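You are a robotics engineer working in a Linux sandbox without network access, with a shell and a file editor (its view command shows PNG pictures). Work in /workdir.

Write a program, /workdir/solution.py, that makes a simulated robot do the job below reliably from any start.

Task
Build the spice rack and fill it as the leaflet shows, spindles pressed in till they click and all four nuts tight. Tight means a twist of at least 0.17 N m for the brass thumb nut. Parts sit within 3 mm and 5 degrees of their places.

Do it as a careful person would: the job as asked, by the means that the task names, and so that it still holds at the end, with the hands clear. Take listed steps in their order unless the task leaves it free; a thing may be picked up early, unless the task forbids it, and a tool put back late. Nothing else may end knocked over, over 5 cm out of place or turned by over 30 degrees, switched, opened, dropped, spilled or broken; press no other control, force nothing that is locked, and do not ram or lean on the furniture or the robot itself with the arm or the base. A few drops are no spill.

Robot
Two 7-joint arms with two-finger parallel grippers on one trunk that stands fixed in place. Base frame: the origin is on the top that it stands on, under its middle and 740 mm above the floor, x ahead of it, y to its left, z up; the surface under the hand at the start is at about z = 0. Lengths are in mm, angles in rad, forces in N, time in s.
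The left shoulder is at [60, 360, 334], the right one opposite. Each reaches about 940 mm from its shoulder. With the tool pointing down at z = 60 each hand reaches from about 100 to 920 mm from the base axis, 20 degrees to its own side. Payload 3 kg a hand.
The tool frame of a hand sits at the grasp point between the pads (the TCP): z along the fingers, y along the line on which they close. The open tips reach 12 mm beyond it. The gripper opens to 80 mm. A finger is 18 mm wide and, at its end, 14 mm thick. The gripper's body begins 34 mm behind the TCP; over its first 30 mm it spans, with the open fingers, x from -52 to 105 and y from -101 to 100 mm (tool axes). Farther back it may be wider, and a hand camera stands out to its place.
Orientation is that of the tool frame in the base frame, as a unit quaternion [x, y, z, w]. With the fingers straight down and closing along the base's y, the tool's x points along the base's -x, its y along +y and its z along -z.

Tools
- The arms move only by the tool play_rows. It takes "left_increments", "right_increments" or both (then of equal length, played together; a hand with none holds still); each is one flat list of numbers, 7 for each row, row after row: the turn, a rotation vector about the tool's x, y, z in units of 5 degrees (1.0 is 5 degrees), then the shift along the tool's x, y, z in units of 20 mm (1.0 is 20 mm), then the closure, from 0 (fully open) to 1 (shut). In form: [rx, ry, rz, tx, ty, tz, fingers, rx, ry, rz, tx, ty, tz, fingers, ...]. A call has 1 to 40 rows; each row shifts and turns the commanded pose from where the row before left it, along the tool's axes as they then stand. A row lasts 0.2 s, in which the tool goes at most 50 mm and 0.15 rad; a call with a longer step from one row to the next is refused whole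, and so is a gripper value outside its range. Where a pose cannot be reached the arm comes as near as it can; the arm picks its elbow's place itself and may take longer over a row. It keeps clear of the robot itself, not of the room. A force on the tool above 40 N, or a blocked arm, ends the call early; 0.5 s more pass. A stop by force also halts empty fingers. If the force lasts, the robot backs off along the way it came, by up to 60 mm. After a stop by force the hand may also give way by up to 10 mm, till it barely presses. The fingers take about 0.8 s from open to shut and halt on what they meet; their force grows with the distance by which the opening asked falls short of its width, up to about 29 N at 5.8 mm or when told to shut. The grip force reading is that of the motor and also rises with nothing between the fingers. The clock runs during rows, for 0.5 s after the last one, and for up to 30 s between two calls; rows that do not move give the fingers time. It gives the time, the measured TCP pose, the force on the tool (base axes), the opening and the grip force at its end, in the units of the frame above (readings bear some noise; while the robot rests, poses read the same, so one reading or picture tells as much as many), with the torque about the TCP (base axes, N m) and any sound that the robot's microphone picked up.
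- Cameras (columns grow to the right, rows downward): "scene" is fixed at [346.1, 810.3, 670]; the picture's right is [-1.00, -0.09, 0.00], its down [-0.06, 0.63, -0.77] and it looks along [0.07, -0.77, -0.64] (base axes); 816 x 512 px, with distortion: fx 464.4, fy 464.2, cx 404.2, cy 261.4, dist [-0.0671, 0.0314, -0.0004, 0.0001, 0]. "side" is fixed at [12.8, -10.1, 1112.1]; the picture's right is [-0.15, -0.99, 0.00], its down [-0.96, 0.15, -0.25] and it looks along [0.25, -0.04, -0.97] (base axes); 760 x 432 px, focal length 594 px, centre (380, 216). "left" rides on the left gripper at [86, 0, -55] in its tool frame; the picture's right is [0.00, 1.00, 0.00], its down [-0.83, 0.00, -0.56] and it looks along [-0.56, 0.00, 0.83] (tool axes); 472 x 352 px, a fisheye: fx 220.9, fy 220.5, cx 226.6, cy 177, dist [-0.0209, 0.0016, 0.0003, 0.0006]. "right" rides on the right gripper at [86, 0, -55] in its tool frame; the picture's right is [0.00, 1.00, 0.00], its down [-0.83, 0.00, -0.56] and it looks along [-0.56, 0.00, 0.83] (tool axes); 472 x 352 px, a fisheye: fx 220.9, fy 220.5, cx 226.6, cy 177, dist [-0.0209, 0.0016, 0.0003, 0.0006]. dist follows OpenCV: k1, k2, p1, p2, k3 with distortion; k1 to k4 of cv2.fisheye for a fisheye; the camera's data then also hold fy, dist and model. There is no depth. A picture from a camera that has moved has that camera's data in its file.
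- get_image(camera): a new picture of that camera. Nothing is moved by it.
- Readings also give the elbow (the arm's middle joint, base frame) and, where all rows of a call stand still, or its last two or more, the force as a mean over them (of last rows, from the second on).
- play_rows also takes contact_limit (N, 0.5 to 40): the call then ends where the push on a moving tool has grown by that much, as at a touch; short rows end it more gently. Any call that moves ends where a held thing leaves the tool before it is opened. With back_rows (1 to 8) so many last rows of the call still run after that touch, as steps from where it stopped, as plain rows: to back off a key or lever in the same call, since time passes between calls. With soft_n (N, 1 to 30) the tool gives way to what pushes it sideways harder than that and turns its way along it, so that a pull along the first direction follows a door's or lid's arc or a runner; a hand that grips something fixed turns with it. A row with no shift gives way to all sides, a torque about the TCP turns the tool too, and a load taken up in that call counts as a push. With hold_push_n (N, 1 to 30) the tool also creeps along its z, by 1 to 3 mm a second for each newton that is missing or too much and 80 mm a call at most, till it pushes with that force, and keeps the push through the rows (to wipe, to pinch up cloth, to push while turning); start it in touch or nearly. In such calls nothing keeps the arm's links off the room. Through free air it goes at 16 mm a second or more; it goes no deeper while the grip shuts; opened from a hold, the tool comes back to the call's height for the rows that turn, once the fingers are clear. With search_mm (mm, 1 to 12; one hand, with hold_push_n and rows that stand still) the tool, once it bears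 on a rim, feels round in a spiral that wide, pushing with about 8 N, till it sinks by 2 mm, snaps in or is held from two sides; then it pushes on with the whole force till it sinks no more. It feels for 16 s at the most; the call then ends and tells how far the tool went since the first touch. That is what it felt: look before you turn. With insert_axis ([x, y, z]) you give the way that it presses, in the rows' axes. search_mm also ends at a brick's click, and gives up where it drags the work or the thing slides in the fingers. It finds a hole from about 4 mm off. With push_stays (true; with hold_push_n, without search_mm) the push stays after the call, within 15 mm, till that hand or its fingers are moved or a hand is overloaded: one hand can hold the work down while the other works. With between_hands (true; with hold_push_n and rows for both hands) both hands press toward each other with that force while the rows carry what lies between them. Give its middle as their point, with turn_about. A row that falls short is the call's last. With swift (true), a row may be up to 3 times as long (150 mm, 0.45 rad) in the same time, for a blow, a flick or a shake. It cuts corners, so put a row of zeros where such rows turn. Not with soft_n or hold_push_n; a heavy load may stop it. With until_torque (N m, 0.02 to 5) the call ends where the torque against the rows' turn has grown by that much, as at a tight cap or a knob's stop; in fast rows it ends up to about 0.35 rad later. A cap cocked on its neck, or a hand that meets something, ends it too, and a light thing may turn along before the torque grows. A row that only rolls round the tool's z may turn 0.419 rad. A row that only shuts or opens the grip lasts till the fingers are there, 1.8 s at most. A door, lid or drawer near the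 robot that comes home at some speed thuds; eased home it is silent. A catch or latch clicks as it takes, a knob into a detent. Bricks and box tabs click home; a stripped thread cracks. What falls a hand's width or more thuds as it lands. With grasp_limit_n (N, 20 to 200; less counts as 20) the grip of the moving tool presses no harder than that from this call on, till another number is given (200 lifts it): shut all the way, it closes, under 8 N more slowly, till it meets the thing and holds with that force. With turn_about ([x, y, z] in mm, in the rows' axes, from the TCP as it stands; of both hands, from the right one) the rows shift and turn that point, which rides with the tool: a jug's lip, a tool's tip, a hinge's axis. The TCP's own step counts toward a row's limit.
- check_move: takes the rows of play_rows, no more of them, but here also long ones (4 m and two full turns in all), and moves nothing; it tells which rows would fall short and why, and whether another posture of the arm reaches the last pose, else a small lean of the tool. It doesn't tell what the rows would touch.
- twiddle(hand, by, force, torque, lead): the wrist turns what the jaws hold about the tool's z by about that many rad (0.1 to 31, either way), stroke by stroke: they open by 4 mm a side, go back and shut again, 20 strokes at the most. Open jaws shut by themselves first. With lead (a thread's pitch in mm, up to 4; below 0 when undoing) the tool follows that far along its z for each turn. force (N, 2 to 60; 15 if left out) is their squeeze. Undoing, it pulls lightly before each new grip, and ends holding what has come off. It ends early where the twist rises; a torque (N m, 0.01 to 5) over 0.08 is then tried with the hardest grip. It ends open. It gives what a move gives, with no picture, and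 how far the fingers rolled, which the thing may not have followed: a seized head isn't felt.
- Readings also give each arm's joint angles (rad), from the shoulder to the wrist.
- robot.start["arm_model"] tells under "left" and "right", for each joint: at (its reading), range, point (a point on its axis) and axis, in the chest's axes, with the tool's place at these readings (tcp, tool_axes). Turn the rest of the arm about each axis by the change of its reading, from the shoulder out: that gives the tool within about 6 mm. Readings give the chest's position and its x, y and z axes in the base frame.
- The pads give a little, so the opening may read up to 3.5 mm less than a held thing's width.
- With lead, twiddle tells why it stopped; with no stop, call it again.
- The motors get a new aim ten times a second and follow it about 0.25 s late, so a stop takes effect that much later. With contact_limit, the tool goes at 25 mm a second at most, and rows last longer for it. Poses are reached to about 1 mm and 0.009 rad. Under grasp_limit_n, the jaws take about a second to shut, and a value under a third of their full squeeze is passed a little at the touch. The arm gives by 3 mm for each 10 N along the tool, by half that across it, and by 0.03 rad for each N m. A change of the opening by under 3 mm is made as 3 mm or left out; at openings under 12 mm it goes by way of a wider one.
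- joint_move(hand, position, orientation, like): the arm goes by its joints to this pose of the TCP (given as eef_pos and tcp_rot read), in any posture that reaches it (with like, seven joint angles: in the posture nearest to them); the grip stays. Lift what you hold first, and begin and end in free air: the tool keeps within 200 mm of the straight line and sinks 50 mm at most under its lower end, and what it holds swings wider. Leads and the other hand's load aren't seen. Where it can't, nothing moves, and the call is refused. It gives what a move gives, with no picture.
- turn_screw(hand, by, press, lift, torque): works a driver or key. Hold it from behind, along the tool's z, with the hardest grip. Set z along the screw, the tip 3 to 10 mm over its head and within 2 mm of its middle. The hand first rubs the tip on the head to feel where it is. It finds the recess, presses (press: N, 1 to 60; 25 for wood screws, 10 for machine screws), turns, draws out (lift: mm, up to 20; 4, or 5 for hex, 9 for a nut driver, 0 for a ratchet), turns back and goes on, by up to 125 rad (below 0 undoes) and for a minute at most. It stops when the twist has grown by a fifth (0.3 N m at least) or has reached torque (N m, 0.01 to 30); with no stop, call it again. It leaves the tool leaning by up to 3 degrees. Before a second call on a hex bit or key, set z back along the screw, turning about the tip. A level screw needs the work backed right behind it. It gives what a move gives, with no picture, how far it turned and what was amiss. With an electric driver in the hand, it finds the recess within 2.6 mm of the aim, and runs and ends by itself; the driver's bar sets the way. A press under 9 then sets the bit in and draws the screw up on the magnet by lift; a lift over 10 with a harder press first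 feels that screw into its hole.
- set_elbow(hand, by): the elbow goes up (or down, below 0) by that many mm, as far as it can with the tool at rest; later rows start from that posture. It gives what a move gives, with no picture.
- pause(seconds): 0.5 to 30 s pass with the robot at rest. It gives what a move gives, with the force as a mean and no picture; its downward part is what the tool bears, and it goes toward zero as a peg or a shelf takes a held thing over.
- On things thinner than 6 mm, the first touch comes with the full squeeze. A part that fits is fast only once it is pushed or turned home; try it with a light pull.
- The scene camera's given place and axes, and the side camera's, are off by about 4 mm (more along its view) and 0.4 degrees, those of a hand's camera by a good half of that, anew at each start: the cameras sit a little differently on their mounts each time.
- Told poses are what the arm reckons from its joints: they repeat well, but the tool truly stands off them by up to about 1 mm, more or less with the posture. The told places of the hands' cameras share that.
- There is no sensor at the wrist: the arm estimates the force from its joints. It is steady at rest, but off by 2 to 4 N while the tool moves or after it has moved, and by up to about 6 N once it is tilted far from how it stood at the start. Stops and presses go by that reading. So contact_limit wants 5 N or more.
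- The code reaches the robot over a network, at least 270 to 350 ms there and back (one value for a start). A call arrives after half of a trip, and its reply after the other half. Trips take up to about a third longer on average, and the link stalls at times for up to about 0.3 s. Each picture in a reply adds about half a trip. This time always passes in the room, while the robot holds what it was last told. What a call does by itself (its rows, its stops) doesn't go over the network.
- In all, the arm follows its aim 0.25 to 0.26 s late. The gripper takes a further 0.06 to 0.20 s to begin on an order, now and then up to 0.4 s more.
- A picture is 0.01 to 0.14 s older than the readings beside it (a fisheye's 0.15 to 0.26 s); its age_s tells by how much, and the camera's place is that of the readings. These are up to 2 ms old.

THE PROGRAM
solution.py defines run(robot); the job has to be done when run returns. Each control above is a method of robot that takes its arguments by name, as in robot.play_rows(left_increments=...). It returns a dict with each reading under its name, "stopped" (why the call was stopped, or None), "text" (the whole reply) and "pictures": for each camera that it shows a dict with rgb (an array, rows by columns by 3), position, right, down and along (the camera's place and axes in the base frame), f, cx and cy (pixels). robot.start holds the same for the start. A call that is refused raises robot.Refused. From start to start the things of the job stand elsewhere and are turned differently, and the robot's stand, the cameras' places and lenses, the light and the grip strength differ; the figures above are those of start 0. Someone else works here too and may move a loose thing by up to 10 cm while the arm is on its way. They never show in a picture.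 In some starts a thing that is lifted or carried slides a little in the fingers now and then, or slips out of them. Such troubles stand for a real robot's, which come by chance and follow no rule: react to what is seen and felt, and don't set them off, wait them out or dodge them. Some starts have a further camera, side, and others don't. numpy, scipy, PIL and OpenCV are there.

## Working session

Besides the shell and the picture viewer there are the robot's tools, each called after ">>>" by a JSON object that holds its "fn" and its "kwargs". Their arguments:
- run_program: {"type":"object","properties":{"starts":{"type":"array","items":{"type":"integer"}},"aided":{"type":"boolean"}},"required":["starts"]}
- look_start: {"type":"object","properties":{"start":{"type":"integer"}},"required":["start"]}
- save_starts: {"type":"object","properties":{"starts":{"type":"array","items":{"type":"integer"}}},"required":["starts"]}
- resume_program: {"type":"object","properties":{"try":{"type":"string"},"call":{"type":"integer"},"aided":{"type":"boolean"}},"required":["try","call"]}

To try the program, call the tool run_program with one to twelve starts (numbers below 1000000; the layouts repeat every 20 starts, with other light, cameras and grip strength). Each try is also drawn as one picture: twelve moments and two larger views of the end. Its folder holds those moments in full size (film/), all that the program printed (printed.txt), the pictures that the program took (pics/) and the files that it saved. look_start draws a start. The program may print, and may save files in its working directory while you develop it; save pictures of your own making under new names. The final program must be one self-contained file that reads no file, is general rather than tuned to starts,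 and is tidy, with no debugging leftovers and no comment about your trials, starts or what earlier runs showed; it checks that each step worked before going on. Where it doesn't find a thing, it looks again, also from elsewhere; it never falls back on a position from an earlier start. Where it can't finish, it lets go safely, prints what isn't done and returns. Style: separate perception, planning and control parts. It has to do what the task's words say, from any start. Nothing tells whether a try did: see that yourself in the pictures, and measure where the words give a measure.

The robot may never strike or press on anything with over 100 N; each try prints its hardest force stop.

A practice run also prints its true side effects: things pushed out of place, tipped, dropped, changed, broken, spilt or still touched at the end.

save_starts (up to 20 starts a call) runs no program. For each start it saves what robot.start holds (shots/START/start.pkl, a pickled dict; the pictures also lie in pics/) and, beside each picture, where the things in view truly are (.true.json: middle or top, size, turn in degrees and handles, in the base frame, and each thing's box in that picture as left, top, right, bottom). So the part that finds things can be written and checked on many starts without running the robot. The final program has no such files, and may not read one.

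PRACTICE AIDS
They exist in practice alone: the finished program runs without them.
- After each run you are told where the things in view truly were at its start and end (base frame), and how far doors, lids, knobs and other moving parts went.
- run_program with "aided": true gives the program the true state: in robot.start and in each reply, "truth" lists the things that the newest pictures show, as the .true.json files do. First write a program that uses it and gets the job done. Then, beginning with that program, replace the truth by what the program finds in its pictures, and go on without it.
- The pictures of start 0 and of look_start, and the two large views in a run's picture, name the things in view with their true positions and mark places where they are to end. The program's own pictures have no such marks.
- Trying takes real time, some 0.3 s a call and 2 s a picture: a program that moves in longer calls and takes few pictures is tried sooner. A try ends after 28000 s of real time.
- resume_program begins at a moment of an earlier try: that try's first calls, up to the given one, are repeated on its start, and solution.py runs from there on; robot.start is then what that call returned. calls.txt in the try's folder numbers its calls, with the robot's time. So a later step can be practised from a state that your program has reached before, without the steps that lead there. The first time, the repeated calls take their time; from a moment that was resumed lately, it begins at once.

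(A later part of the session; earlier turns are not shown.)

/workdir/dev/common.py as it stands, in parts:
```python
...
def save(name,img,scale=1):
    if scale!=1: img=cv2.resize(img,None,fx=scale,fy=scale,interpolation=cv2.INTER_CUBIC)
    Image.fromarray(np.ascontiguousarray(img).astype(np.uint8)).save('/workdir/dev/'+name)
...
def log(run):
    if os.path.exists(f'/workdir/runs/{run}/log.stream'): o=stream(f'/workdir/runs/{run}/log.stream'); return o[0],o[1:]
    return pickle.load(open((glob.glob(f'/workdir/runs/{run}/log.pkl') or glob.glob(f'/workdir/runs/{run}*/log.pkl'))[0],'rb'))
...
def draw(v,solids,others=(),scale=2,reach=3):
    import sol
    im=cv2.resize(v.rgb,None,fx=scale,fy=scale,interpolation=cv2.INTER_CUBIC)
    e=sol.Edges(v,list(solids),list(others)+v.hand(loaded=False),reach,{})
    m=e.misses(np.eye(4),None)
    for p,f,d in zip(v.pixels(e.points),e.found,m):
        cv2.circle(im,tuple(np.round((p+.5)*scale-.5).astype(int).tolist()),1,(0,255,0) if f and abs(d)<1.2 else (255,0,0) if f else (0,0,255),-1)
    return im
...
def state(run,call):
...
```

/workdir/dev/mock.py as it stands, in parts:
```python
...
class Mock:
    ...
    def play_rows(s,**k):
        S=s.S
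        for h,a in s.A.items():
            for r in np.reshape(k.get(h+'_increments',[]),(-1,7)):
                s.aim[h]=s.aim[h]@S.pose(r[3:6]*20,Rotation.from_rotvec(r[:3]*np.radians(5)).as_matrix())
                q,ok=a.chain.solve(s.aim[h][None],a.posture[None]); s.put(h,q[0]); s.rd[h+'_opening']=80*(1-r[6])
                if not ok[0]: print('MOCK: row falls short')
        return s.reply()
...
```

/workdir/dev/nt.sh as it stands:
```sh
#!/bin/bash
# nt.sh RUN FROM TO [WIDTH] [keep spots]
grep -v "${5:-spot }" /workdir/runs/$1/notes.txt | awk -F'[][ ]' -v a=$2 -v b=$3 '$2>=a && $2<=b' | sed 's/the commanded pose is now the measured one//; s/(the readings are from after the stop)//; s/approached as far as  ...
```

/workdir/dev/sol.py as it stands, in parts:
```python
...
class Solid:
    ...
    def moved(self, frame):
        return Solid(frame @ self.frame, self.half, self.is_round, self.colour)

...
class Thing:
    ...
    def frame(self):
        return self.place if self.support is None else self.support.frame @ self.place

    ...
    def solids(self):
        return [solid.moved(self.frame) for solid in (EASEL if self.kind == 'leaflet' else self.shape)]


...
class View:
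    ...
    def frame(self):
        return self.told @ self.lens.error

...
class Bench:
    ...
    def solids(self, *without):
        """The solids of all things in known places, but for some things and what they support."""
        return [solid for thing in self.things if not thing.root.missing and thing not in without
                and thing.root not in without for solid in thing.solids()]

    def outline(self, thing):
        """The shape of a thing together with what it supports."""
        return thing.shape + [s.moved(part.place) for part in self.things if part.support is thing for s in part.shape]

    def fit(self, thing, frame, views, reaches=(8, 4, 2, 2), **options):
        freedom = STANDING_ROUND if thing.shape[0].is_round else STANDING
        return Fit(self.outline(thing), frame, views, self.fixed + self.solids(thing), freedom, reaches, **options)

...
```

```bash
cd /workdir/dev && cat > tw2.py <<'EOF'
from common import *
import sys,re
for a in sys.argv[1:]:
    run,rng=a.split('@'); lo,hi=map(int,rng.split('-')); st,it=log(run); print(run)
    for i in range(lo-1,hi):
        n,k,r=it[i]
        if not isinstance(r,dict): continue
        h=k.get('hand') or ('left' if 'left_increments' in k else 'right')
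        print(i+1,n[:4],k.get('by',''),k.get('torque',''),'dt %.1f'%(r['time']-it[i-1][2]['time']),np.round(r[h+'_eef_pos'],1),'F',np.round(r[h+'_ft_force']),'T',np.round(r[h+'_ft_torque'],2),'op',r[h+'_opening'],'j7 %.2f'%r[h+'_joint angles'][6],'roll',r.get('fingers rolled'),r.get('strokes'),(r['stopped'] or '')[:14])
EOF
python3 tw2.py 025_start41@299-312 025_start13@261-269 025_start15@301-307 | sed 's/  */ /g'; python3 - <<'EOF'
from common import *
st,it=log('025_start41'); print(it[304][2]['text'][-900:])
EOF
```

```text
025_start41
299 play dt 1.3 [588. 305.2 98.4] F [ 1. -1. 3.] T [ 0.04 -0.01 0.17] op 33.9 j7 0.10 roll None None 
300 twid 16.0 0.12 dt 53.0 [586. 305.8 95.7] F [-1. -1. 2.] T [ 0.27 -0.13 0.08] op 32.0 j7 -2.97 roll 16.005 6 
301 play dt 1.1 [588.3 305. 95.7] F [-0. -1. 1.] T [ 0.19 -0.12 0.12] op 32.0 j7 -2.97 roll None None 
302 twid 16.0 0.12 dt 59.5 [585.9 306. 94.5] F [ 1. -3. 2.] T [0.26 0.02 0.1 ] op 32.0 j7 -3.23 roll 16.005 6 
303 play dt 1.1 [587.9 305.4 95. ] F [-2. -1. 1.] T [ 0.14 -0.3 0.07] op 32.0 j7 -3.23 roll None None 
304 twid 13.990000000000002 0.12 dt 34.9 [587.3 305.4 94.6] F [ 1. -2. 0.] T [ 0.21 -0.07 0.1 ] op 32.0 j7 -2.02 roll 5.603 4 the twist at t
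305 twid 0.5 0.26 dt 7.2 [587.5 305.2 94.7] F [ 1. -2. 1.] T [0.2 0.01 0.05] op 32.3 j7 -2.47 roll 0.506 1 
306 twid 0.5 0.22 dt 7.3 [587.3 305.5 94.7] F [ 1. -2. 1.] T [0.17 0.11 0.05] op 34.2 j7 -2.91 roll 0.506 1 
307 twid 0.5 0.19 dt 6.4 [587.2 305.4 94.8] F [-0. -1. 2.] T [ 0.14 -0.14 -0.02] op 32.0 j7 -3.35 roll 0.506 1 
308 play dt 1.0 [588.3 305.8 94.7] F [-1. -2. 2.] T [ 0.17 -0.31 0.01] op 32.0 j7 -3.35 roll None None 
309 twid 8.387000000000002 0.12 dt 20.2 [588.4 305. 94. ] F [-0. -2. 2.] T [0.26 0. 0.03] op 33.0 j7 -0.77 roll 0.209 2 the twist at t
310 twid 0.5 0.26 dt 6.9 [588.4 304.8 94.1] F [-0. -1. 2.] T [ 0.28 -0.02 0.06] op 32.3 j7 -1.22 roll 0.506 1 
311 twid 0.5 0.22 dt 6.1 [588.6 305.1 94.1] F [-1. -1. 1.] T [ 0.19 -0.22 -0.08] op 33.9 j7 -1.67 roll 0.506 1 
312 twid 0.5 0.19 dt 6.6 [588.6 304.5 94.1] F [-0. -1. 1.] T [ 0.16 -0.13 0.13] op 33.6 j7 -2.10 roll 0.506 1 
025_start13
261 play dt 1.3 [ 174.5 -136.3 97.5] F [-2. -2. -0.] T [ 0.31 -0.2 0.08] op 33.8 j7 -2.09 roll None None 
262 twid 16.0 0.12 dt 60.0 [ 172.6 -133. 97.5] F [-2. -0. 0.] T [ 0.06 -0.28 0.01] op 32.1 j7 -1.96 roll 16.005 7 
263 play dt 1.1 [ 174.6 -135.6 97.3] F [-1. -1. -0.] T [ 0.17 -0.12 -0.06] op 32.1 j7 -1.96 roll None None 
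264 twid 16.0 0.12 dt 60.3 [ 175.4 -131.1 97.4] F [-0. -2. 0.] T [ 0.25 -0.07 0.06] op 32.1 j7 -2.18 roll 16.005 7 
265 play dt 1.1 [ 174. -133.8 98.1] F [-1. -2. 1.] T [ 0.3 -0.12 0. ] op 32.1 j7 -2.18 roll None None 
266 twid 13.990000000000002 0.12 dt 35.0 [ 174.5 -132.4 98.6] F [-2. 0. 3.] T [ 0.07 -0.33 -0.09] op 31.6 j7 -1.01 roll 5.568 4 the twist at t
267 twid 0.5 0.26 dt 7.2 [ 175.3 -131.8 98.7] F [-1. -3. -2.] T [ 0.34 -0.18 0.05] op 32.1 j7 -1.45 roll 0.506 1 
268 twid 0.5 0.22 dt 6.6 [ 175.2 -132.3 99. ] F [-0. -2. -0.] T [ 0.27 -0.01 0.05] op 34.0 j7 -1.90 roll 0.506 1 
269 twid 0.5 0.19 dt 6.4 [ 175.3 -131.8 99.2] F [-2. -1. 2.] T [ 0.13 -0.29 -0.08] op 31.6 j7 -2.34 roll 0.506 1 
025_start15
301 play dt 1.4 [365.6 -74.3 97.8] F [0. 1. 1.] T [-0.1 0.12 0.23] op 33.8 j7 -0.78 roll None None 
302 twid 16.0 0.12 dt 61.3 [364.9 -73.5 96. ] F [0. 1. 1.] T [-0.3 -0.01 0.02] op 34.3 j7 -0.84 roll 16.005 7 
303 play dt 1.1 [365.3 -74.5 96.2] F [0. 2. 2.] T [-0.3 0.06 0.03] op 34.3 j7 -0.84 roll None None 
304 twid 16.0 0.12 dt 62.0 [366. -72.5 93.2] F [0. 3. 2.] T [-0.24 0.1 0.02] op 33.8 j7 -1.04 roll 16.005 7 
305 play dt 1.0 [365.7 -74.5 93.3] F [0. 3. 2.] T [-0.24 0.2 0.02] op 33.8 j7 -1.04 roll None None 
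306 twid 13.990000000000002 0.12 dt 28.8 [365. -74. 92.2] F [0. 3. 1.] T [-0.28 -0.01 0.05] op 32.9 j7 -2.39 roll 5.114 4 the twist at t
307 twid 0.5 0.26 dt 13.0 [364.7 -74.1 92. ] F [-0. 3. 0.] T [-0.25 -0.04 0.07] op 32.0 j7 -2.60 roll 0.035 2 the twist at t
time: 802.0
left_eef_pos: [587.5, 305.2, 94.7]
left_tcp_rot: [0.992, 0.127, 0.006, 0.005]
left_ft_force: [0.8, -1.7, 1.1]
left_mean force: [0.79, -1.91, 1.22]
left_ft_torque: [0.2, 0.01, 0.05]
left_opening: 32.3
left_grip_force: 0.0
left_joint angles: [-0.51, 0.433, 0.574, 2.281, -0.457, 0.524, -2.466]
left_elbow: [252.0, 415.9, 592.0]
right_eef_pos: [406.9, -596.6, 656.2]
right_tcp_rot: [-0.099, 0.988, -0.077, 0.093]
right_ft_force: [2.1, 2.2, 0.1]
right_mean force: [2.09, 2.05, 0.08]
right_ft_torque: [-0.07, 0.17, -0.32]
right_opening: 32.6
right_grip_force: 0.0
right_joint angles: [-0.564, -0.45, -0.024, 1.751, -0.01, 1.599, -0.787]
right_elbow: [5.2, -328.1, 654.1]
chest position: [-0.1, 0.0, 334.0]
chest axes: [[1.0, 0.0, 0.0], [0.0, 1.0, 0.0], [0.0, 0.0, 1.0]]
fingers rolled: 0.506
strokes: 1
```

```bash
cd /workdir/dev && python3 - <<'EOF'
from common import *
for run,lo in (('025_start41',290),('025_start17',305),('025_start13',250),('025_start19',318)):
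    st,it=log(run); out=[]
    for i,(n,k,r) in enumerate(it):
        if i>=lo and isinstance(r,dict) and r.get('truth'):
            T=[t for t in r['truth'] if t['name']=='rack shelf board']
            if T:
                s='%s %s'%(T[0]['centre'][:2],T[0]['yaw'])
                if not out or s not in out[-1]: out.append(f'{i+1}:'+s)
    print(run,' | '.join(out[:14]))
st,it=log('025_start41'); print([ (i+1,n) for i,(n,k,r) in enumerate(it[299:333]) if r.get('truth')][:5]); print([t for t in it[340][2]['truth'] if 'nut' in t['name']])
EOF
python3 tw2.py 025_start41@329-332 025_start13@274-277 025_start19@330-333 025_start17@363-365| sed 's/  */ /g'
```

```text
025_start41 291:[456.0, 302.0] -15.0 | 298:[455.0, 302.0] -15.0 | 300:[454.0, 303.0] -15.0 | 302:[454.0, 304.0] -16.0 | 304:[455.0, 304.0] -16.0 | 306:[455.0, 305.0] -16.0 | 307:[456.0, 304.0] -17.0 | 309:[456.0, 305.0] -17.0 | 314:[454.0, 307.0] -18.0 | 316:[455.0, 308.0] -18.0 | 319:[456.0, 308.0] -18.0 | 320:[456.0, 309.0] -18.0 | 322:[457.0, 309.0] -18.0 | 324:[457.0, 310.0] -18.0
025_start17 306:[301.0, -91.0] 93.0 | 313:[301.0, -92.0] 93.0 | 315:[300.0, -92.0] 92.0 | 317:[299.0, -92.0] 92.0 | 319:[298.0, -92.0] 92.0 | 320:[298.0, -92.0] 91.0 | 324:[299.0, -93.0] 90.0 | 325:[298.0, -95.0] 90.0 | 326:[297.0, -96.0] 90.0 | 327:[296.0, -96.0] 90.0 | 329:[295.0, -96.0] 90.0 | 331:[292.0, -95.0] 91.0 | 332:[287.0, -95.0] 94.0 | 351:[287.0, -94.0] 94.0
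025_start13 251:[307.0, -141.0] 161.0 | 262:[305.0, -140.0] 160.0 | 264:[309.0, -142.0] 159.0 | 266:[307.0, -143.0] 159.0 | 267:[307.0, -143.0] 158.0 | 269:[307.0, -144.0] 158.0 | 271:[306.0, -144.0] 158.0 | 272:[307.0, -144.0] 157.0 | 273:[306.0, -144.0] 157.0 | 274:[308.0, -145.0] 156.0 | 276:[309.0, -146.0] 157.0 | 277:[322.0, -147.0] 154.0 | 297:[321.0, -147.0] 154.0 | 325:[321.0, -148.0] 153.0
025_start19 319:[323.0, 134.0] -89.0 | 324:[324.0, 133.0] -89.0 | 326:[324.0, 130.0] -89.0 | 328:[326.0, 131.0] -90.0 | 330:[327.0, 130.0] -91.0 | 331:[330.0, 131.0] -93.0 | 332:[329.0, 132.0] -94.0 | 333:[324.0, 140.0] -98.0 | 354:[325.0, 141.0] -98.0 | 405:[323.0, 144.0] -99.0 | 407:[323.0, 142.0] -100.0 | 409:[321.0, 142.0] -100.0 | 411:[320.0, 142.0] -100.0 | 460:[320.0, 141.0] -100.0
[(1, 'twiddle'), (2, 'play_rows'), (3, 'twiddle'), (4, 'play_rows'), (5, 'twiddle')]
[{'name': 'brass thumb nut', 'centre': [135.0, -96.0, 9.0], 'size': [22.0, 22.0, 17.0], 'yaw': -52.0, 'tilt': 0, 'foot_top_z': [0.0, 17.0]}, {'name': 'brass thumb nut', 'centre': [345.0, -48.0, 9.0], 'size': [22.0, 22.0, 17.0], 'yaw': 26.0, 'tilt': 0, 'foot_top_z': [0.0, 17.0]}, {'name': 'brass thumb nut', 'centre': [134.0, -48.0, 9.0], 'size': [22.0, 22.0, 17.0], 'yaw': -106.0, 'tilt': 0, 'foot_top_z': [0.0, 17.0]}]
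025_start41
329 twid 8.056000000000003 0.12 dt 19.7 [587.8 305.6 93.5] F [-0. -1. 1.] T [ 0.14 -0.19 -0.01] op 32.0 j7 -0.82 roll 0.035 2 the twist at t
330 twid 0.5 0.26 dt 6.7 [588.1 305.3 93.5] F [-0. -2. 1.] T [ 0.19 -0.11 0.04] op 32.3 j7 -1.27 roll 0.506 1 
331 twid 0.5 0.22 dt 6.2 [588.9 305.8 93.4] F [ 0. -1. 1.] T [ 0.13 -0.08 0.06] op 33.6 j7 -1.71 roll 0.506 1 
332 twid 0.5 0.19 dt 15.1 [589.4 305.7 90.3] F [ 0. -2. 2.] T [ 0.35 -0.22 0.12] op 0.0 j7 -1.98 roll 0.192 1 the grip shut 
025_start13
274 twid 0.5 0.19 dt 6.9 [ 173.4 -133.5 99.6] F [-2. -2. 0.] T [ 0.31 -0.18 0.11] op 32.9 j7 -3.22 roll 0.506 1 
275 play dt 1.0 [ 174.3 -136.6 99.6] F [-3. 0. -1.] T [ 0.1 -0.38 0.03] op 32.9 j7 -3.22 roll None None 
276 twid 8.213000000000003 0.12 dt 20.3 [ 173.8 -136.3 99.2] F [-0. -1. -2.] T [ 0.27 -0.22 0.07] op 31.6 j7 -0.48 roll 0.035 2 the twist at t
277 twid 0.5 0.26 dt 17.2 [ 173.5 -136.1 96.3] F [ 0. -3. 0.] T [ 0.31 0.02 -0.01] op 0.0 j7 -0.88 roll 0.279 1 the grip shut 
025_start19
330 twid 13.990000000000002 0.12 dt 34.6 [363.7 3.9 93.4] F [-1. -1. -0.] T [ 0.1 -0.18 0.08] op 31.9 j7 -0.43 roll 5.48 5 the twist at t
331 twid 0.5 0.26 dt 14.6 [363.4 3.5 93.3] F [-1. -1. 0.] T [-0.05 -0.03 0.15] op 32.2 j7 0.29 roll 0.506 2 
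332 twid 0.5 0.22 dt 5.8 [363.7 3.2 93.3] F [-2. -0. 1.] T [ 0.09 -0.12 0.1 ] op 34.2 j7 0.76 roll 0.506 1 
333 twid 0.5 0.19 dt 16.0 [363.7 2.5 91.1] F [-2. 0. 1.] T [-0.03 -0.15 0.2 ] op 0.0 j7 1.14 roll 0.279 1 the grip shut 
025_start17
363 twid 0.5 0.26 dt 6.9 [239.5 30.3 97.1] F [-1. -0. -2.] T [ 0.09 -0.28 0.01] op 32.0 j7 -1.90 roll 0.506 1 
364 twid 0.5 0.22 dt 6.6 [238.9 31.2 98.8] F [ 0. -0. -2.] T [ 0.12 0.12 -0.12] op 33.5 j7 -2.39 roll 0.506 1 
365 twid 0.5 0.19 dt 1.8 [238.5 31.7 98.7] F [ 0. 0. -4.] T [ 0.02 -0.01 -0.17] op 0.0 j7 -2.39 roll 0.0 0 the force on t
```

```bash
cd /workdir && cp solution.py /tmp/solution_keep.py && cat > solution.py <<'EOF'
import numpy as np
def run(robot):
    H='left'; last={}
    def rows(*rs,**k):
        r=robot.play_rows(**{H+'_increments':[float(v) for row in rs for v in row]},**k); last.update(r); return r
    def roll(a,c,dz=0): return [0,0,a/np.radians(5),0,0,dz/20,c]
    def tz(): return '%.2f'%-last[H+'_ft_torque'][2]
    def j7(): return last[H+'_joint angles'][6]
    def shelf(): return [(t['centre'][:2],t['yaw']) for t in last.get('truth',[]) if 'shelf' in t['name']]
    def nuts(): return [(t['yaw']) for t in last.get('truth',[]) if 'nut' in t['name'] and t['centre'][2]>50]
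    def sweep(tag,n,a,c):
        out=[]; j=j7()
        for i in range(n): rows(roll(a,c)); out.append(tz())
        print(tag,' '.join(out),'dj %.2f'%(j7()-j),'op',last[H+'_opening'],last[H+'_eef_pos'],shelf(),nuts())
    rows(roll(0,.6)); print(last[H+'_eef_pos'],shelf(),nuts())
    sweep('open back',4,-.06,.6); sweep('open fwd',4,.06,.6); sweep('open back',4,-.06,.6)
    rows(roll(0,1)); print('shut',tz(),last[H+'_grip_force'])
    sweep('high fwd',12,.025,1)
    rows(roll(0,.6)); print('open',tz()); rows(roll(0,.6,last[H+'_eef_pos'][2]-92.5)); sweep('open back',4,-.1,.6)
    rows(roll(0,1)); print('shut',tz(),last[H+'_grip_force'])
    sweep('low fwd',12,.025,1)
    rows(roll(0,.6)); print('open',tz()); rows(roll(0,1)); print('shut',tz())
    sweep('low back',14,-.02,1)
    sweep('low fwd',20,.025,1)
    rows(roll(0,.6)); print('open',tz())
EOF
```

```text
(no output)
```

>>> {"fn": "resume_program", "kwargs": {"try": "025_start13", "call": 266, "aided": true}}

```text
start 13: the program ran to its end; ended at 797 s after 82 calls; force stops 0; side effects: none; picture: runs/026_start13/film.png
truly, at the start (base frame, mm): rack shelf board middle [310.0, -142.0, 45.0], turned 162.0 degrees; end board middle [345.0, 13.0, 25.0], turned -159.0 degrees; end board middle [193.0, -333.0, 25.0], turned -17.0 degrees; bored rail middle [275.0, 209.0, 5.0], turned -4.0 degrees; grooved rail middle [418.0, 316.0, 5.0], turned -166.0 degrees; back board middle [451.0, -464.0, 46.0], turned 12.0 degrees; paprika jar middle [222.0, -640.0, 46.0], turned -38.0 degrees; turmeric jar middle [473.0, 41.0, 46.0], turned -22.0 degrees; oregano jar middle [228.0, -431.0, 46.0], turned -14.0 degrees; pepper jar middle [376.0, -323.0, 46.0], turned 114.0 degrees;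 gallery spindle middle [393.0, -428.0, 40.0], turned -78.0 degrees; gallery spindle middle [442.0, -417.0, 40.0], turned -78.0 degrees; gallery spindle middle [490.0, -407.0, 40.0], turned -78.0 degrees; brass thumb nut middle [270.0, 131.0, 9.0], turned -102.0 degrees; brass thumb nut middle [289.0, 73.0, 9.0], turned 81.0 degrees; brass thumb nut middle [202.0, 106.0, 9.0], turned -59.0 degrees
truly, at the end (base frame, mm): rack shelf board middle [307.0, -143.0, 45.0], turned 158.0 degrees; end board middle [188.0, -96.0, 43.0], turned 158.0 degrees; end board middle [424.0, -189.0, 43.0], turned -22.0 degrees; bored rail middle [321.0, -108.0, 73.0], turned -22.0 degrees; grooved rail middle [292.0, -178.0, 73.0], turned 158.0 degrees; back board middle [292.0, -178.0, 42.0], turned 158.0 degrees; paprika jar middle [222.0, -640.0, 46.0], turned -38.0 degrees; turmeric jar middle [473.0, 41.0, 46.0], turned -22.0 degrees; oregano jar middle [228.0, -431.0, 46.0], turned -14.0 degrees; pepper jar middle [376.0, -323.0, 46.0], turned 114.0 degrees; gallery spindle middle [268.0, -87.0, 42.0], turned -2.0 degrees; gallery spindle middle [321.0, -108.0, 42.0], turned -36.0 degrees; gallery spindle middle [373.0, -128.0, 42.0], turned -36.0 degrees; brass thumb nut middle [270.0, 131.0, 9.0], turned -102.0 degrees; brass thumb nut middle [289.0, 73.0, 9.0], turned 81.0 degrees; brass thumb nut middle [202.0, 106.0, 9.0], turned -59.0 degrees
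[174.6, -132.4, 98.7] [([307.0, -143.0], 159.0)] []
open back 0.08 -0.02 -0.01 -0.03 dj 0.22 op 31.6 [174.6, -132.3, 98.3] [([307.0, -143.0], 159.0)] []
open fwd -0.10 -0.07 -0.01 0.12 dj -0.21 op 31.6 [174.7, -132.3, 98.7] [([307.0, -143.0], 159.0)] []
open back 0.04 0.01 0.06 -0.10 dj 0.21 op 31.6 [175.3, -131.9, 98.8] [([307.0, -143.0], 159.0)] []
shut -0.10 37.4
high fwd -0.10 -0.03 -0.07 0.01 0.13 0.07 0.05 -0.00 -0.12 -0.25 -0.18 -0.19 dj -0.25 op 19.2 [174.7, -132.2, 99.0] [([307.0, -143.0], 159.0)] []
open -0.03
open back -0.07 -0.06 -0.10 -0.00 dj 0.35 op 32.4 [175.2, -132.4, 92.6] [([307.0, -143.0], 159.0)] []
shut -0.00 37.7
low fwd -0.16 -0.12 -0.16 -0.14 -0.08 -0.10 -0.08 -0.05 0.04 -0.07 -0.06 -0.02 dj -0.27 op 20.2 [174.5, -132.3, 92.7] [([307.0, -143.0], 159.0)] []
open -0.08
shut -0.04
low back 0.11 0.04 0.08 0.01 0.11 0.06 0.03 -0.00 -0.01 0.05 -0.01 0.03 0.08 0.04 dj 0.25 op 20.2 [174.7, -132.4, 92.9] [([307.0, -143.0], 159.0)] []
low fwd 0.14 0.01 -0.03 -0.02 -0.05 -0.08 -0.01 -0.06 -0.06 -0.14 -0.22 -0.21 -0.26 -0.20 -0.21 -0.26 -0.20 -0.32 -0.41 -0.27 dj -0.43 op 19.7 [174.7, -132.1, 92.7] [([307.0, -143.0], 158.0)] []
open -0.16
```

```bash
cd /workdir/dev && cat > tw3.py <<'EOF'
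from common import *
import sys,glob,re
for d in sorted(sum((glob.glob(f'/workdir/runs/{p}*') for p in sys.argv[1:]),[])):
    run=d.split('/')[-1]; st,it=log(run); out=[]; last=-9; y0=None
    for i,(n,k,r) in enumerate(it):
        if n=='twiddle' and isinstance(r,dict):
            h=k['hand']; p=np.array(r[h+'_eef_pos']); T=r.get('truth') or []
            N=[t for t in T if 'nut' in t['name'] and np.linalg.norm(np.array(t['centre'])[:2]-p[:2])<15]; S=[t for t in T if 'shelf' in t['name']]
            if not N or not S: continue
            s=r['stopped'] or ''
            if k['by']>1 and not s and k['torque']<.15: continue
            y=S[0]['yaw']-N[0]['yaw']
            if i-last>3: out.append('\n   %d%s z%.0f'%(i+1,h[0],p[2])); y0=y
            last=i
            out.append('%s/%s%s:%d'%(('%.2f'%k['torque'])[2:],r.get('strokes'),'T' if 'twist' in s else 'N' if 'nothing' in s else 'F' if s else '',(y-y0+180)%360-180))
    print(run[4:],' '.join(out)[:700])
EOF
python3 tw3.py 025 022_start24 022_start30 020
```

```text
start25 
   335l z95 12/4T:0 25/4T:14 
   363l z97 12/5T:0 25/2T:14 
   424l z93 12/5T:0 25/2T:14
start24 
   252l z92 12/5T:0 25/2T:15 
   283r z91 12/5T:0 25/3:14 25/2:14 
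   345l z93 12/5T:0 25/2T:13
start30 
   373r z98 12/0F:0 
   402l z93 12/4T:0 25/2T:11 
   431l z93 12/5T:0 25/2T:13
start13 
   331r z91 12/4T:0 26/2T:11 
   360r z93 12/4T:0 26/2T:10 
   388r z91 12/6T:0 26/2:15 22/1:15 19/2T:16
start14 
start15 
   306l z92 12/4T:0 26/2T:13 
   341r z92 12/5T:0 26/2T:14 
   372r z91 12/5T:0 26/2T:14
start16 
   320l z93 12/4T:0 26/2T:13 
   374r z91 12/5T:0 26/2T:16 
   484l z95 12/5T:0 26/2T:13
start17 
   319r z90 12/4T:0 26/2:10 22/1:11 19/1:12 12/2T:12 26/2:13 22/1:13 19/1:12 12/2T:12 26/1:12 22/1:12 
   352l z98 12/2T:0 26/1:1 22/1:1 19/1:1 12/2T:1 26/1:1 22/1:1 19/1:2 12/2T:2 26/1:1 22/1:1 
   382l z98 12/3T:0 26/1:0 22/1:1 19/1:1 12/2T:1 26/1:1 22/2:1 19/2T:1 
   417l z94 12/5T:0 26/2:12 22/1:13 19/1:13 12/2T:13 26/1:13 22/1:13 19/2T:14 
   457r z92 12/5T:0 26/2T:12
start18 
   375r z92 12/5T:0 26/2T:15 
   440r z92 12/5T:0 26/2T:16 
   475l z91 12/5T:0 26/2T:6
start19 
   330r z93 12/5T:0 26/2:16 22/1:16 
   353l z98 12/2T:0 26/1:0 22/1:0 19/2T:0 
   411r z91 12/5T:0 26/2T:13
start40 
   305l z94 12/4T:0 26/1:0 22/2T:9 
   370l z93 12/4T:0 26/2T:13 
   496l z94 12/4T:0 26/2T:14
start41 
start42 
   368r z96 12/7T:0 26/1:2 22/2T:2
start43 
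   425r z92 12/4T:0 26/2T:12 
   487l z95 12/5T:0 26/2:16 22/2T:16 
   707l z94 12/4T:0 26/2T:12
start45 
   271l z94 12/4T:0 26/2:11 22/2T:11 
   307l z94 12/4T:0 26/2T:12
```

```bash
cd /workdir && cp /tmp/solution_keep.py solution.py
cd dev; cat > drops.py <<'EOF'
from common import *
import sys,glob,re
NM={'red jar':'paprika','yellow jar':'turmeric','green jar':'oregano','black jar':'pepper','shelf':'shelf'}
for d in sorted(sum((glob.glob(f'/workdir/runs/{p}*') for p in sys.argv[1:]),[])):
    run=d.split('/')[-1]
    try: st,it=log(run)
    except Exception: continue
    notes=open(d+'/notes.txt').read()
    for i,(n,k,r) in enumerate(it):
        if isinstance(r,dict) and 'held thing' in (r.get('stopped') or ''):
            h='left' if '(left' in r['stopped'] else 'right'
            kind=[b for a,b in re.findall(r'\[(\d+) \d+s\] ([a-z ]+) by ',notes) if int(a)<=i][-1]; p=np.array(r[h+'_eef_pos']); out=[]
            for j in range(i,min(i+26,len(it))):
                q=it[j][2]
                T=[t for t in (q.get('truth') or []) if NM.get(kind,kind) in t['name']] if isinstance(q,dict) else []
                if T:
                    t=min(T,key=lambda t:np.linalg.norm(np.array(t['centre'][:2])-p[:2])-3*t['tilt']); s='%s z%d t%s'%(np.round(np.array(t['centre'][:2])-p[:2]).astype(int),t['centre'][2],t['tilt'])
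                    if not out or s not in out[-1]: out.append('+%.0fs '%(q['time']-r['time'])+s)
            print(run[4:],i+1,kind,np.round(p),' | '.join(out[:2]+out[2:][-2:]))
EOF
python3 drops.py 020 022 025
```

```text
start25 212 end board [201.  62. 152.] +0s [18 18] z26 t1 | +1s [18 18] z25 t0
start29 181 spindle [381. -24. 201.] +0s [ 31 -14] z22 t103
start32 362 nut [282. 343.  50.] +0s [-1  1] z9 t0
start32 405 nut [282. 343.  34.] +0s [2 0] z9 t0
start14 157 spindle [244.  28. 177.] +0s [-48 -14] z8 t88 | +2s [-76  12] z7 t90
start16 573 black jar [179.  39. 192.] +0s [-25 -57] z23 t89 | +1s [-24 -56] z22 t90
start18 491 red jar [ 249. -309.  164.] +0s [ 5 -7] z48 t6 | +2s [ 2 -2] z46 t0
start19 247 bored rail [391. 405. 136.] +0s [-6 12] z5 t0
start40 435 nut [420.   1.  34.] +0s [-1  1] z9 t0
start43 146 spindle [ 266. -475.  144.] +0s [0 0] z40 t1 | +1s [0 0] z40 t0 | +38s [0 0] z142 t0 | +40s [-48  10] z40 t0
start43 258 end board [475. 145. 133.] +0s [-25  -7] z25 t0
start43 500 nut [179.  34. 123.] +0s [-54  23] z11 t90 | +2s [-55  21] z10 t90
start43 622 nut [440. -59.  98.] +0s [-23  13] z9 t0
start45 373 red jar [401. 198. 194.] +0s [46 56] z22 t90
```

```bash
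cd /workdir && dev/nt.sh 025_start42 196 300 150 | grep -v "TRUE shelf\|load z" | head -50
```

```text
[196 409s] TRUE end board [ 0.6 -0.2 0. ] tilt 0 yaw 0.0
[199 417s] grip 21.7 miss [ 0.2 -0.3 0.1]
[205 430s] REFUSED joint_move it found no way there; nothing moved
[207 433s] REFUSED joint_move it found no way there; nothing moved
[208 435s] play_rows: stopped in row 4 (left hand): the arm was blocked (arm near the robot's body); 
[209 435s] REFUSED joint_move it found no way there; nothing moved
[210 437s] SETBACK the left hand did not get there: stopped in row 4 (left hand): the arm was blocked (arm near the robot's body); 
[212 440s] REFUSED joint_move it found no way there; nothing moved
[217 460s] REFUSED joint_move it found no way there; nothing moved
[221 468s] REFUSED joint_move it found no way there; nothing moved
[223 471s] TRUE held end board [ 0.1 -0.7 -0.1] tilt 0 yaw 0.4
[223 471s] SETBACK the way down is not as planned
[224 471s] REFUSED joint_move it found no way there; nothing moved
[226 478s] REFUSED joint_move it found no way there; nothing moved
[230 482s] REFUSED joint_move it found no way there; nothing moved
[232 490s] TRUE held end board [-0.5 -0.6 0.8] tilt 0 yaw 0.3
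[235 497s] down [-0.2 0. 42.1]
[236 505s] play_rows: the left tool went since the first touch: [2.4, -3.1, -41.7] | stopped in row 2 (left hand): it sank and bears again, or is held
[236 505s] felt [3.7 1. 0.5]
[238 508s] grooved rail by left cost 2.6 tilt 0.6 x 0
[243 518s] TRUE grooved rail [-0.5 0.3 0. ] tilt 0 yaw 0.3
[246 526s] grip 19.2 miss [-0.1 -0.1 -0.2]
[254 539s] TRUE held grooved rail [-0.2 0.3 0.3] tilt 11 yaw -1.7
[257 545s] down [ 0.4 -0.1 12.4]
[258 549s] play_rows: the left tool went since the first touch: [-0.6, 1.2, -9.2] | stopped in row 2 (left hand): it sank and bears again, or is held 
[259 550s] felt [0.3 1.2 3.2]
[260 568s] play_rows: the left tool went since the first touch: [1.6, -0.5, -0.6]
[261 569s] felt [1.4 0.5 2.4]
[263 572s] bored rail by right cost 1.8 tilt 0.1 x 50
[272 589s] TRUE bored rail [0.3 0. 0. ] tilt 0 yaw 0.7
[275 597s] grip 19.6 miss [-0.4 -0.7 0.7]
[281 607s] TRUE held bored rail [ 0. 0.3 -0.2] tilt 0 yaw -0.4
[281 607s] SETBACK the way down is not as planned
[285 616s] TRUE held bored rail [ 0.5 -0.3 -0.3] tilt 0 yaw -0.2
[288 622s] down [-0.1 0.7 18.8]
[289 641s] play_rows: the right tool went since the first touch: [3.9, -3.2, -2.7]
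[289 641s] felt [ 2.3 -3.1 -3.3]
[291 645s] nut by left cost 1.0 tilt 0.0 x 0
```

```bash
cd /workdir && dev/nt.sh 025_start42 222 262 150 | grep "load z\|TRUE shelf"; cd dev; sed -n 1,200p common.py | grep -n "^def " ; python3 - <<'EOF'
from common import *
st,it=log('025_start42'); last=None
for i in range(196,300):
    r=it[i][2]
    if isinstance(r,dict) and r.get('truth'):
        s=[(t['name'][:5],t['centre'],t['yaw'],t['tilt']) for t in r['truth'] if t['name'] in('end board','rack shelf board')]
        if 232<=i+1<=240 or i+1 in (246,254,259): print(i+1,it[i][0][:5],str(s).replace('.0','').replace("'",''))
EOF
```

```text
[223 471s] load z -1.0 pitch -0.4 0.99>1.00 n67
[223 471s] TRUE shelf [-15.1 -9.6 0.5] tilt 0 yaw 0.3
[232 490s] load z -1.0 pitch -0.4 0.98>1.00 n63
[232 490s] TRUE shelf [-15. -9.2 0.5] tilt 0 yaw 0.3
[254 539s] load z 1.4 pitch -9.3 0.13>0.79 n82
[254 539s] TRUE shelf [-0.2 -0.1 0.5] tilt 0 yaw -0.0
3:def load(s): return pickle.load(open(f'/workdir/shots/{s}/start.pkl','rb'))
4:def truth(s):
10:def save(name,img,scale=1):
14:def pic(run,n):
18:def sheet(name,ims,cols=2,scale=2,labels=None):
26:def project(c,P):
39:def plane(c,o,u,v,ur,vr,res):
44:def top(c,x,y,yaw,z,ur,vr,res,grid=10):
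52:def tri(obs):
55:def onz(c,u,z):
57:def stream(f):
62:def log(run):
65:def pics(run):
67:def views(run):
78:def draw(v,solids,others=(),scale=2,reach=3):
86:def rect(v,F,ur,vr,res,grid=10):
96:def fitdims(make,p0,views,others=(),rounds=4,reach=(6,3,2,2)):
112:def calibrated(run,S0,last=27):
120:def true_things(s):
128:def state(run,call):
139:def crop(v,p,size,im=None,scale=1):
141:def wire(v,solids,scale=3,im=None,col=(0,255,0)):
232 get_i [(rack , [319, 181, 45], -150, 0), (end b, [209, 118, 43], 30, 0), (end b, [444, 253, 132], -150, 0)]
233 play_ [(rack , [319, 181, 45], -150, 0), (end b, [209, 118, 43], 30, 0), (end b, [444, 253, 132], -150, 0)]
234 play_ [(rack , [319, 181, 45], -150, 0), (end b, [209, 118, 43], 30, 0), (end b, [444, 253, 123], -150, 0)]
235 play_ [(rack , [319, 181, 45], -150, 0), (end b, [209, 118, 43], 30, 0), (end b, [444, 253, 85], -150, 0)]
236 play_ [(rack , [319, 185, 45], -147, 0), (end b, [213, 116, 43], 33, 0), (end b, [447, 250, 43], -150, 0)]
237 play_ [(rack , [319, 185, 45], -147, 0), (end b, [213, 116, 43], 33, 0), (end b, [450, 253, 42], -147, 7)]
238 play_ [(rack , [319, 185, 45], -147, 0), (end b, [213, 116, 43], 33, 0), (end b, [470, 273, 11], 42, 90)]
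239 joint [(rack , [319, 185, 45], -147, 0), (end b, [213, 116, 43], 33, 0), (end b, [470, 273, 11], 42, 90)]
240 get_i [(rack , [319, 185, 45], -147, 0), (end b, [213, 116, 43], 33, 0), (end b, [470, 273, 11], 42, 90)]
246 play_ [(rack , [319, 185, 45], -147, 0), (end b, [213, 116, 43], 33, 0), (end b, [470, 273, 11], 42, 90)]
254 get_i [(rack , [319, 185, 45], -147, 0), (end b, [213, 116, 43], 33, 0), (end b, [470, 273, 11], 42, 90)]
259 play_ [(rack , [312, 175, 45], -150, 0), (end b, [203, 111, 43], 30, 0), (end b, [470, 273, 11], 42, 90)]
```

View /workdir/runs/025_start42/film.png

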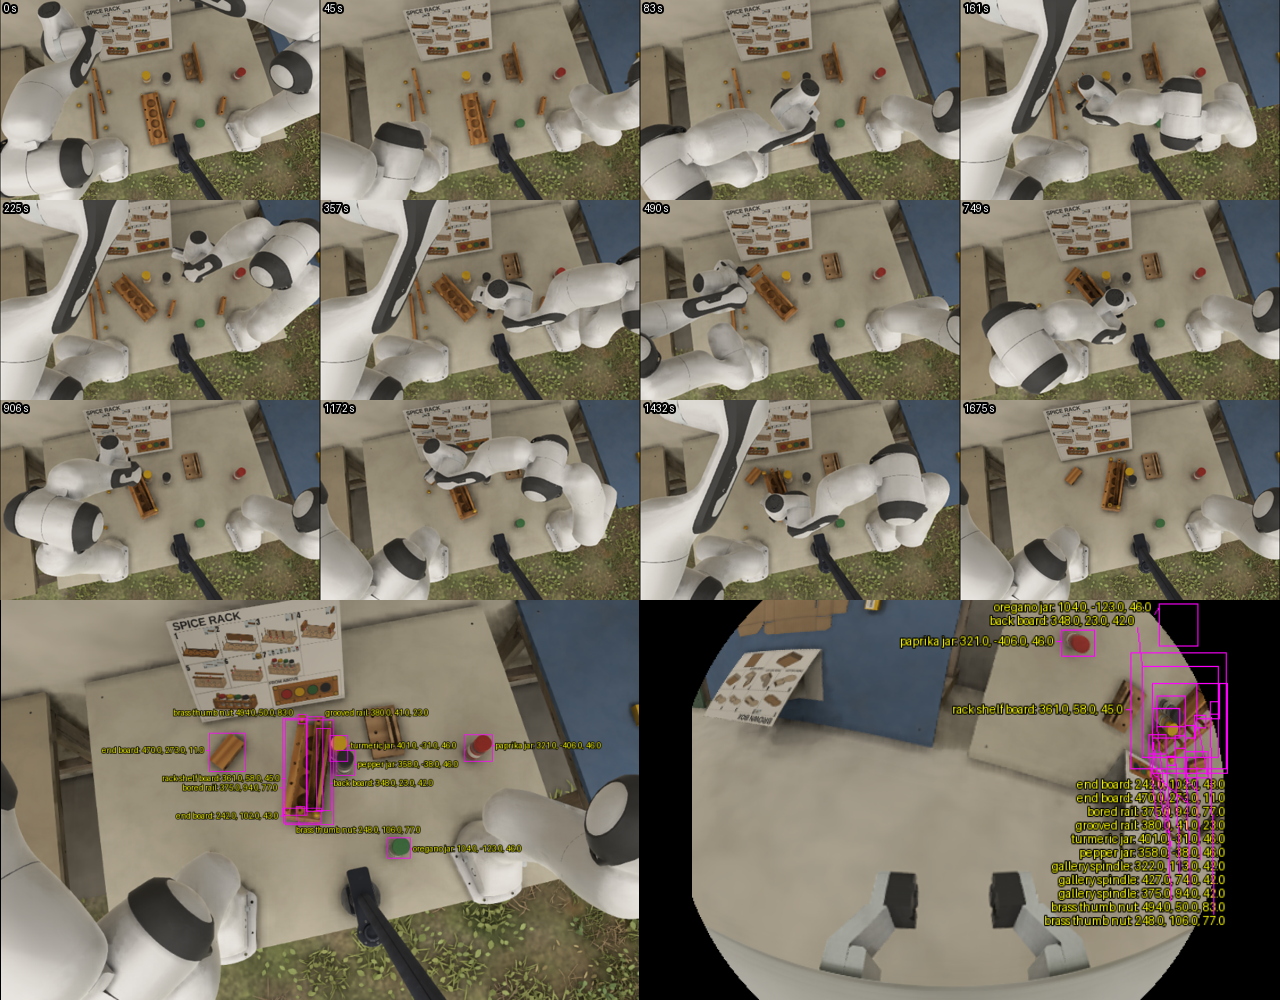

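```bash
cd /workdir && dev/nt.sh 025_start42 170 233 150 xxx | grep "spot shelf\|TRUE shelf"; cd dev; sed -n 57,150p common.py
```

```text
[182 375s] spot shelf 0.76 0.26 [309. 174.] d [-11.5 -5.9]
[182 375s] spot shelf 0.74 0.83 [320. 181.] d [-0.2 0.5]
[182 375s] spot shelf 0.69 0.21 [285. 161.] d [-34.7 -19.1]
[182 375s] TRUE shelf [ 0.1 -0.6 0.5] tilt 0 yaw 0.2
[223 471s] spot shelf 0.63 0.53 [334. 191.] d [14.2 10. ]
[223 471s] spot shelf 0.60 0.22 [336. 196.] d [15.9 15.8]
[223 471s] spot shelf 0.58 0.38 [350. 199.] d [29.9 18.9]
[223 471s] TRUE shelf [-15.1 -9.6 0.5] tilt 0 yaw 0.3
[232 490s] spot shelf 0.60 0.41 [344. 196.] d [9.4 5. ]
[232 490s] spot shelf 0.55 0.51 [334. 190.] d [-0.1 -0.4]
[232 490s] spot shelf 0.54 0.19 [339. 196.] d [4.4 5. ]
[232 490s] TRUE shelf [-15. -9.2 0.5] tilt 0 yaw 0.3
def stream(f):
    out=[]; f=open(f,'rb')
    while True:
        try: out.append(pickle.load(f))
        except Exception: return out
def log(run):
    if os.path.exists(f'/workdir/runs/{run}/log.stream'): o=stream(f'/workdir/runs/{run}/log.stream'); return o[0],o[1:]
    return pickle.load(open((glob.glob(f'/workdir/runs/{run}/log.pkl') or glob.glob(f'/workdir/runs/{run}*/log.pkl'))[0],'rb'))
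def pics(run):
    return [list(r['pictures'].values())[0] for n,k,r in log(run)[1] if n=='get_image']
def views(run):
    import sol
    st,items=log(run); rd=dict(st)
    class R: start=st
    A={h:sol.Arm(R,h,rd) for h in('left','right')}; V=[]; A['left'].other=A['right']; A['right'].other=A['left']
    for i,(n,k,r) in enumerate(items):
        if isinstance(r,str): continue
        rd.update(r)
        if n=='get_image' and k['camera'] in A:
            a=A[k['camera']]; v=sol.View(r['pictures'][a.name],a.lens,a.tool,a.opening,np.concatenate([a.body()[:(a.chain.links<=3).sum()],a.other.body()])); v.name=a.name; v.call=i+1; v.truth=r.get('truth'); V.append(v)
    return V,A,st
def draw(v,solids,others=(),scale=2,reach=3):
    import sol
    im=cv2.resize(v.rgb,None,fx=scale,fy=scale,interpolation=cv2.INTER_CUBIC)
    e=sol.Edges(v,list(solids),list(others)+v.hand(loaded=False),reach,{})
    m=e.misses(np.eye(4),None)
    for p,f,d in zip(v.pixels(e.points),e.found,m):
        cv2.circle(im,tuple(np.round((p+.5)*scale-.5).astype(int).tolist()),1,(0,255,0) if f and abs(d)<1.2 else (255,0,0) if f else (0,0,255),-1)
    return im
def rect(v,F,ur,vr,res,grid=10):
    "picture on the plane xy of frame F"
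    import sol
    U,W=np.meshgrid(np.arange(ur[0],ur[1],res),np.arange(vr[1],vr[0],-res))
    q=v.pixels(sol.carry(F,np.stack([U,W,0*U],-1))).astype(np.float32)
    im=cv2.remap(v.rgb,q[...,0],q[...,1],cv2.INTER_CUBIC)
    for u in range(int(np.ceil(ur[0]/grid))*grid,int(ur[1]),grid):
        for w in range(int(np.ceil(vr[0]/grid))*grid,int(vr[1]),grid):
            cv2.circle(im,(int(round((u-ur[0])/res)),int(round((vr[1]-w)/res))),2 if u==0 or w==0 else 1,(0,0,255),-1)
    return im
def fitdims(make,p0,views,others=(),rounds=4,reach=(6,3,2,2)):
    "make(p)->solids; fits p by edges"
    import sol
    p=np.array(p0,float)
    for r in reach:
        S=make(p); E=[]
        for v in views:
            for i,s in enumerate(S):
                if s.colour is None: continue
                rest=[sol.Solid(x.frame,x.half,x.is_round,None) if j!=i else x for j,x in enumerate(S)]
                e=sol.Edges(v,rest,list(others)+v.hand(),r,{}); E.append((i,e,s.local(e.points)/s.half))
        def res(q):
            S=make(q)
            return np.concatenate([(e.places-(e.normals*e.view.pixels(sol.carry(S[i].frame,l*S[i].half))).sum(1))[e.found] for i,e,l in E]+[(q-p0)*.02])
        o=least_squares(res,p,loss='cauchy',f_scale=r/4); p=o.x
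    return np.round(p,2),round(float(np.median(np.abs(o.fun))),2)
def calibrated(run,S0,last=27):
    import sol
    V,A,st=views(run)
    for h in A:
        vs=[v for v in V if v.name==h and v.call<last and v.eye[2]<300]
        A[h].shelf=sol.Fit(sol.SHAPES['shelf'],S0,vs,[],sol.STANDING,(10,6,3,2,2),calibrate=True).frame
    return {v.call:v for v in V},A
NAMES={'rack shelf board':'shelf','gallery spindle':'spindle','brass thumb nut':'nut','paprika jar':'red jar','turmeric jar':'yellow jar','oregano jar':'green jar','pepper jar':'black jar'}
def true_things(s):
    import sol
    out=[]
    for t in truth(s%20):
        k=NAMES.get(t['name'],t['name'])
        out.append(sol.Thing(k,sol.on_table(*t['centre'][:2],np.radians(t['yaw']+(90 if k=='end board' else 0)),t['foot_top_z'][0])))
        if k=='back board': out.append(sol.Thing('holder',out[-1].frame@sol.shift(z=-16)))
    return out
def state(run,call):
    "bench and views as they were at a follow_up/take_stock after the call"
    import sol
    V,A,st=views(run); rec=[r for r in stream(f'/workdir/runs/{run}/states.stream') if r[0]==call and r[1]!='load'][-1]
    B=sol.Bench(sol.POLE+A['left'].chain.stand+A['right'].chain.stand); B.things=[]
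    for k,p,s,m,f in rec[4]:
        t={'leaflet':B.leaflet,'shelf':B.shelf,'holder':B.holder}.get(k) or sol.Thing(k); t.place,t.missing,t.fitted=p,m,f
        t.support={'shelf':B.shelf,'holder':B.holder}.get(s); B.things.append(t)
    vs=[v for v in V if v.call<=call][-rec[2]:]
    for v,(e,l) in zip(vs,rec[5]): v.lens.error=e; v.load=[sol.Solid(*x) for x in l]
    return B,vs,(B.things[rec[3]] if rec[3] is not None else None),A
def crop(v,p,size,im=None,scale=1):
    u=(v.pixels(np.array(p,float))+.5)*scale-.5; return cv2.getRectSubPix(v.rgb if im is None else im,(size*scale,size*scale),tuple(map(float,u)))
def wire(v,solids,scale=3,im=None,col=(0,255,0)):
    import sol
    if im is None: im=cv2.resize(v.rgb,None,fx=scale,fy=scale,interpolation=cv2.INTER_CUBIC)
    for s in solids:
        P,_=sol.rim_of(s,v.eye,1.2)
        for p in v.pixels(P): cv2.circle(im,tuple(np.round((p+.5)*scale-.5).astype(int).tolist()),0,col,-1)
    return im
```

```bash
cd /workdir/dev; python3 - <<'EOF'
from common import *
import sol
from sol import *
B,vs,t,A=state('025_start42',223)
others=B.fixed+B.solids(t)
f=B.fit(t,t.frame,vs); print(f.share,f.count,f.frame[:2,3]-t.frame[:2,3],f.doubt)
ims=[draw(v,[s.moved(f.frame) for s in B.outline(t)],others+[s.moved(v.tool) for s in v.load],2) for v in vs]
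print([ (v.call,np.round(v.eye)) for v in vs])
save('o',np.hstack(ims)[:,:,:]) 
EOF
ls -la o.png; grep -h "TRUE shelf" ../runs/025*/notes.txt | python3 -c "
import sys,re,numpy as np
E=np.array([[float(x) for x in re.search(r'shelf \[(.*)\]',l)[1].split()][:2] for l in sys.stdin]); d=np.linalg.norm(E,axis=1); print(len(d),np.percentile(d,[50,90,99]),np.sort(d)[-12:].round(1))"
```

```text
0.83 300 [-0.29161465  1.66110017] [0.13872922 0.16996431 0.         0.         0.         0.20174571]
[(219, array([469., 346., 197.])), (223, array([361., 363., 148.]))]
-rw-r--r-- 1 agent agent 40420 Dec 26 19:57 o.png
230 [ 0.85731645  1.94164878 15.40183257] [ 2.4  2.4  2.4  2.6  2.9  3.2  3.3  3.4 10.  17.6 17.9 56. ]Traceback (most recent call last):
    format = EXTENSION[ext]
             ~~~~~~~~~^^^^^
KeyError: ''

The above exception was the direct cause of the following exception:

Traceback (most recent call last):
  File "<stdin>", line 9, in <module>
  File "/workdir/dev/common.py", line 12, in save
    Image.fromarray(np.ascontiguousarray(img).astype(np.uint8)).save('/workdir/dev/'+name)
    ~~~~~~~~~~~~~~~~~~~~~~~~~~~~~~~~~~~~~~~~~~~~~~~~~~~~~~~~~~~~~~~~^^^^^^^^^^^^^^^^^^^^^^
ValueError: unknown file extension: 
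```

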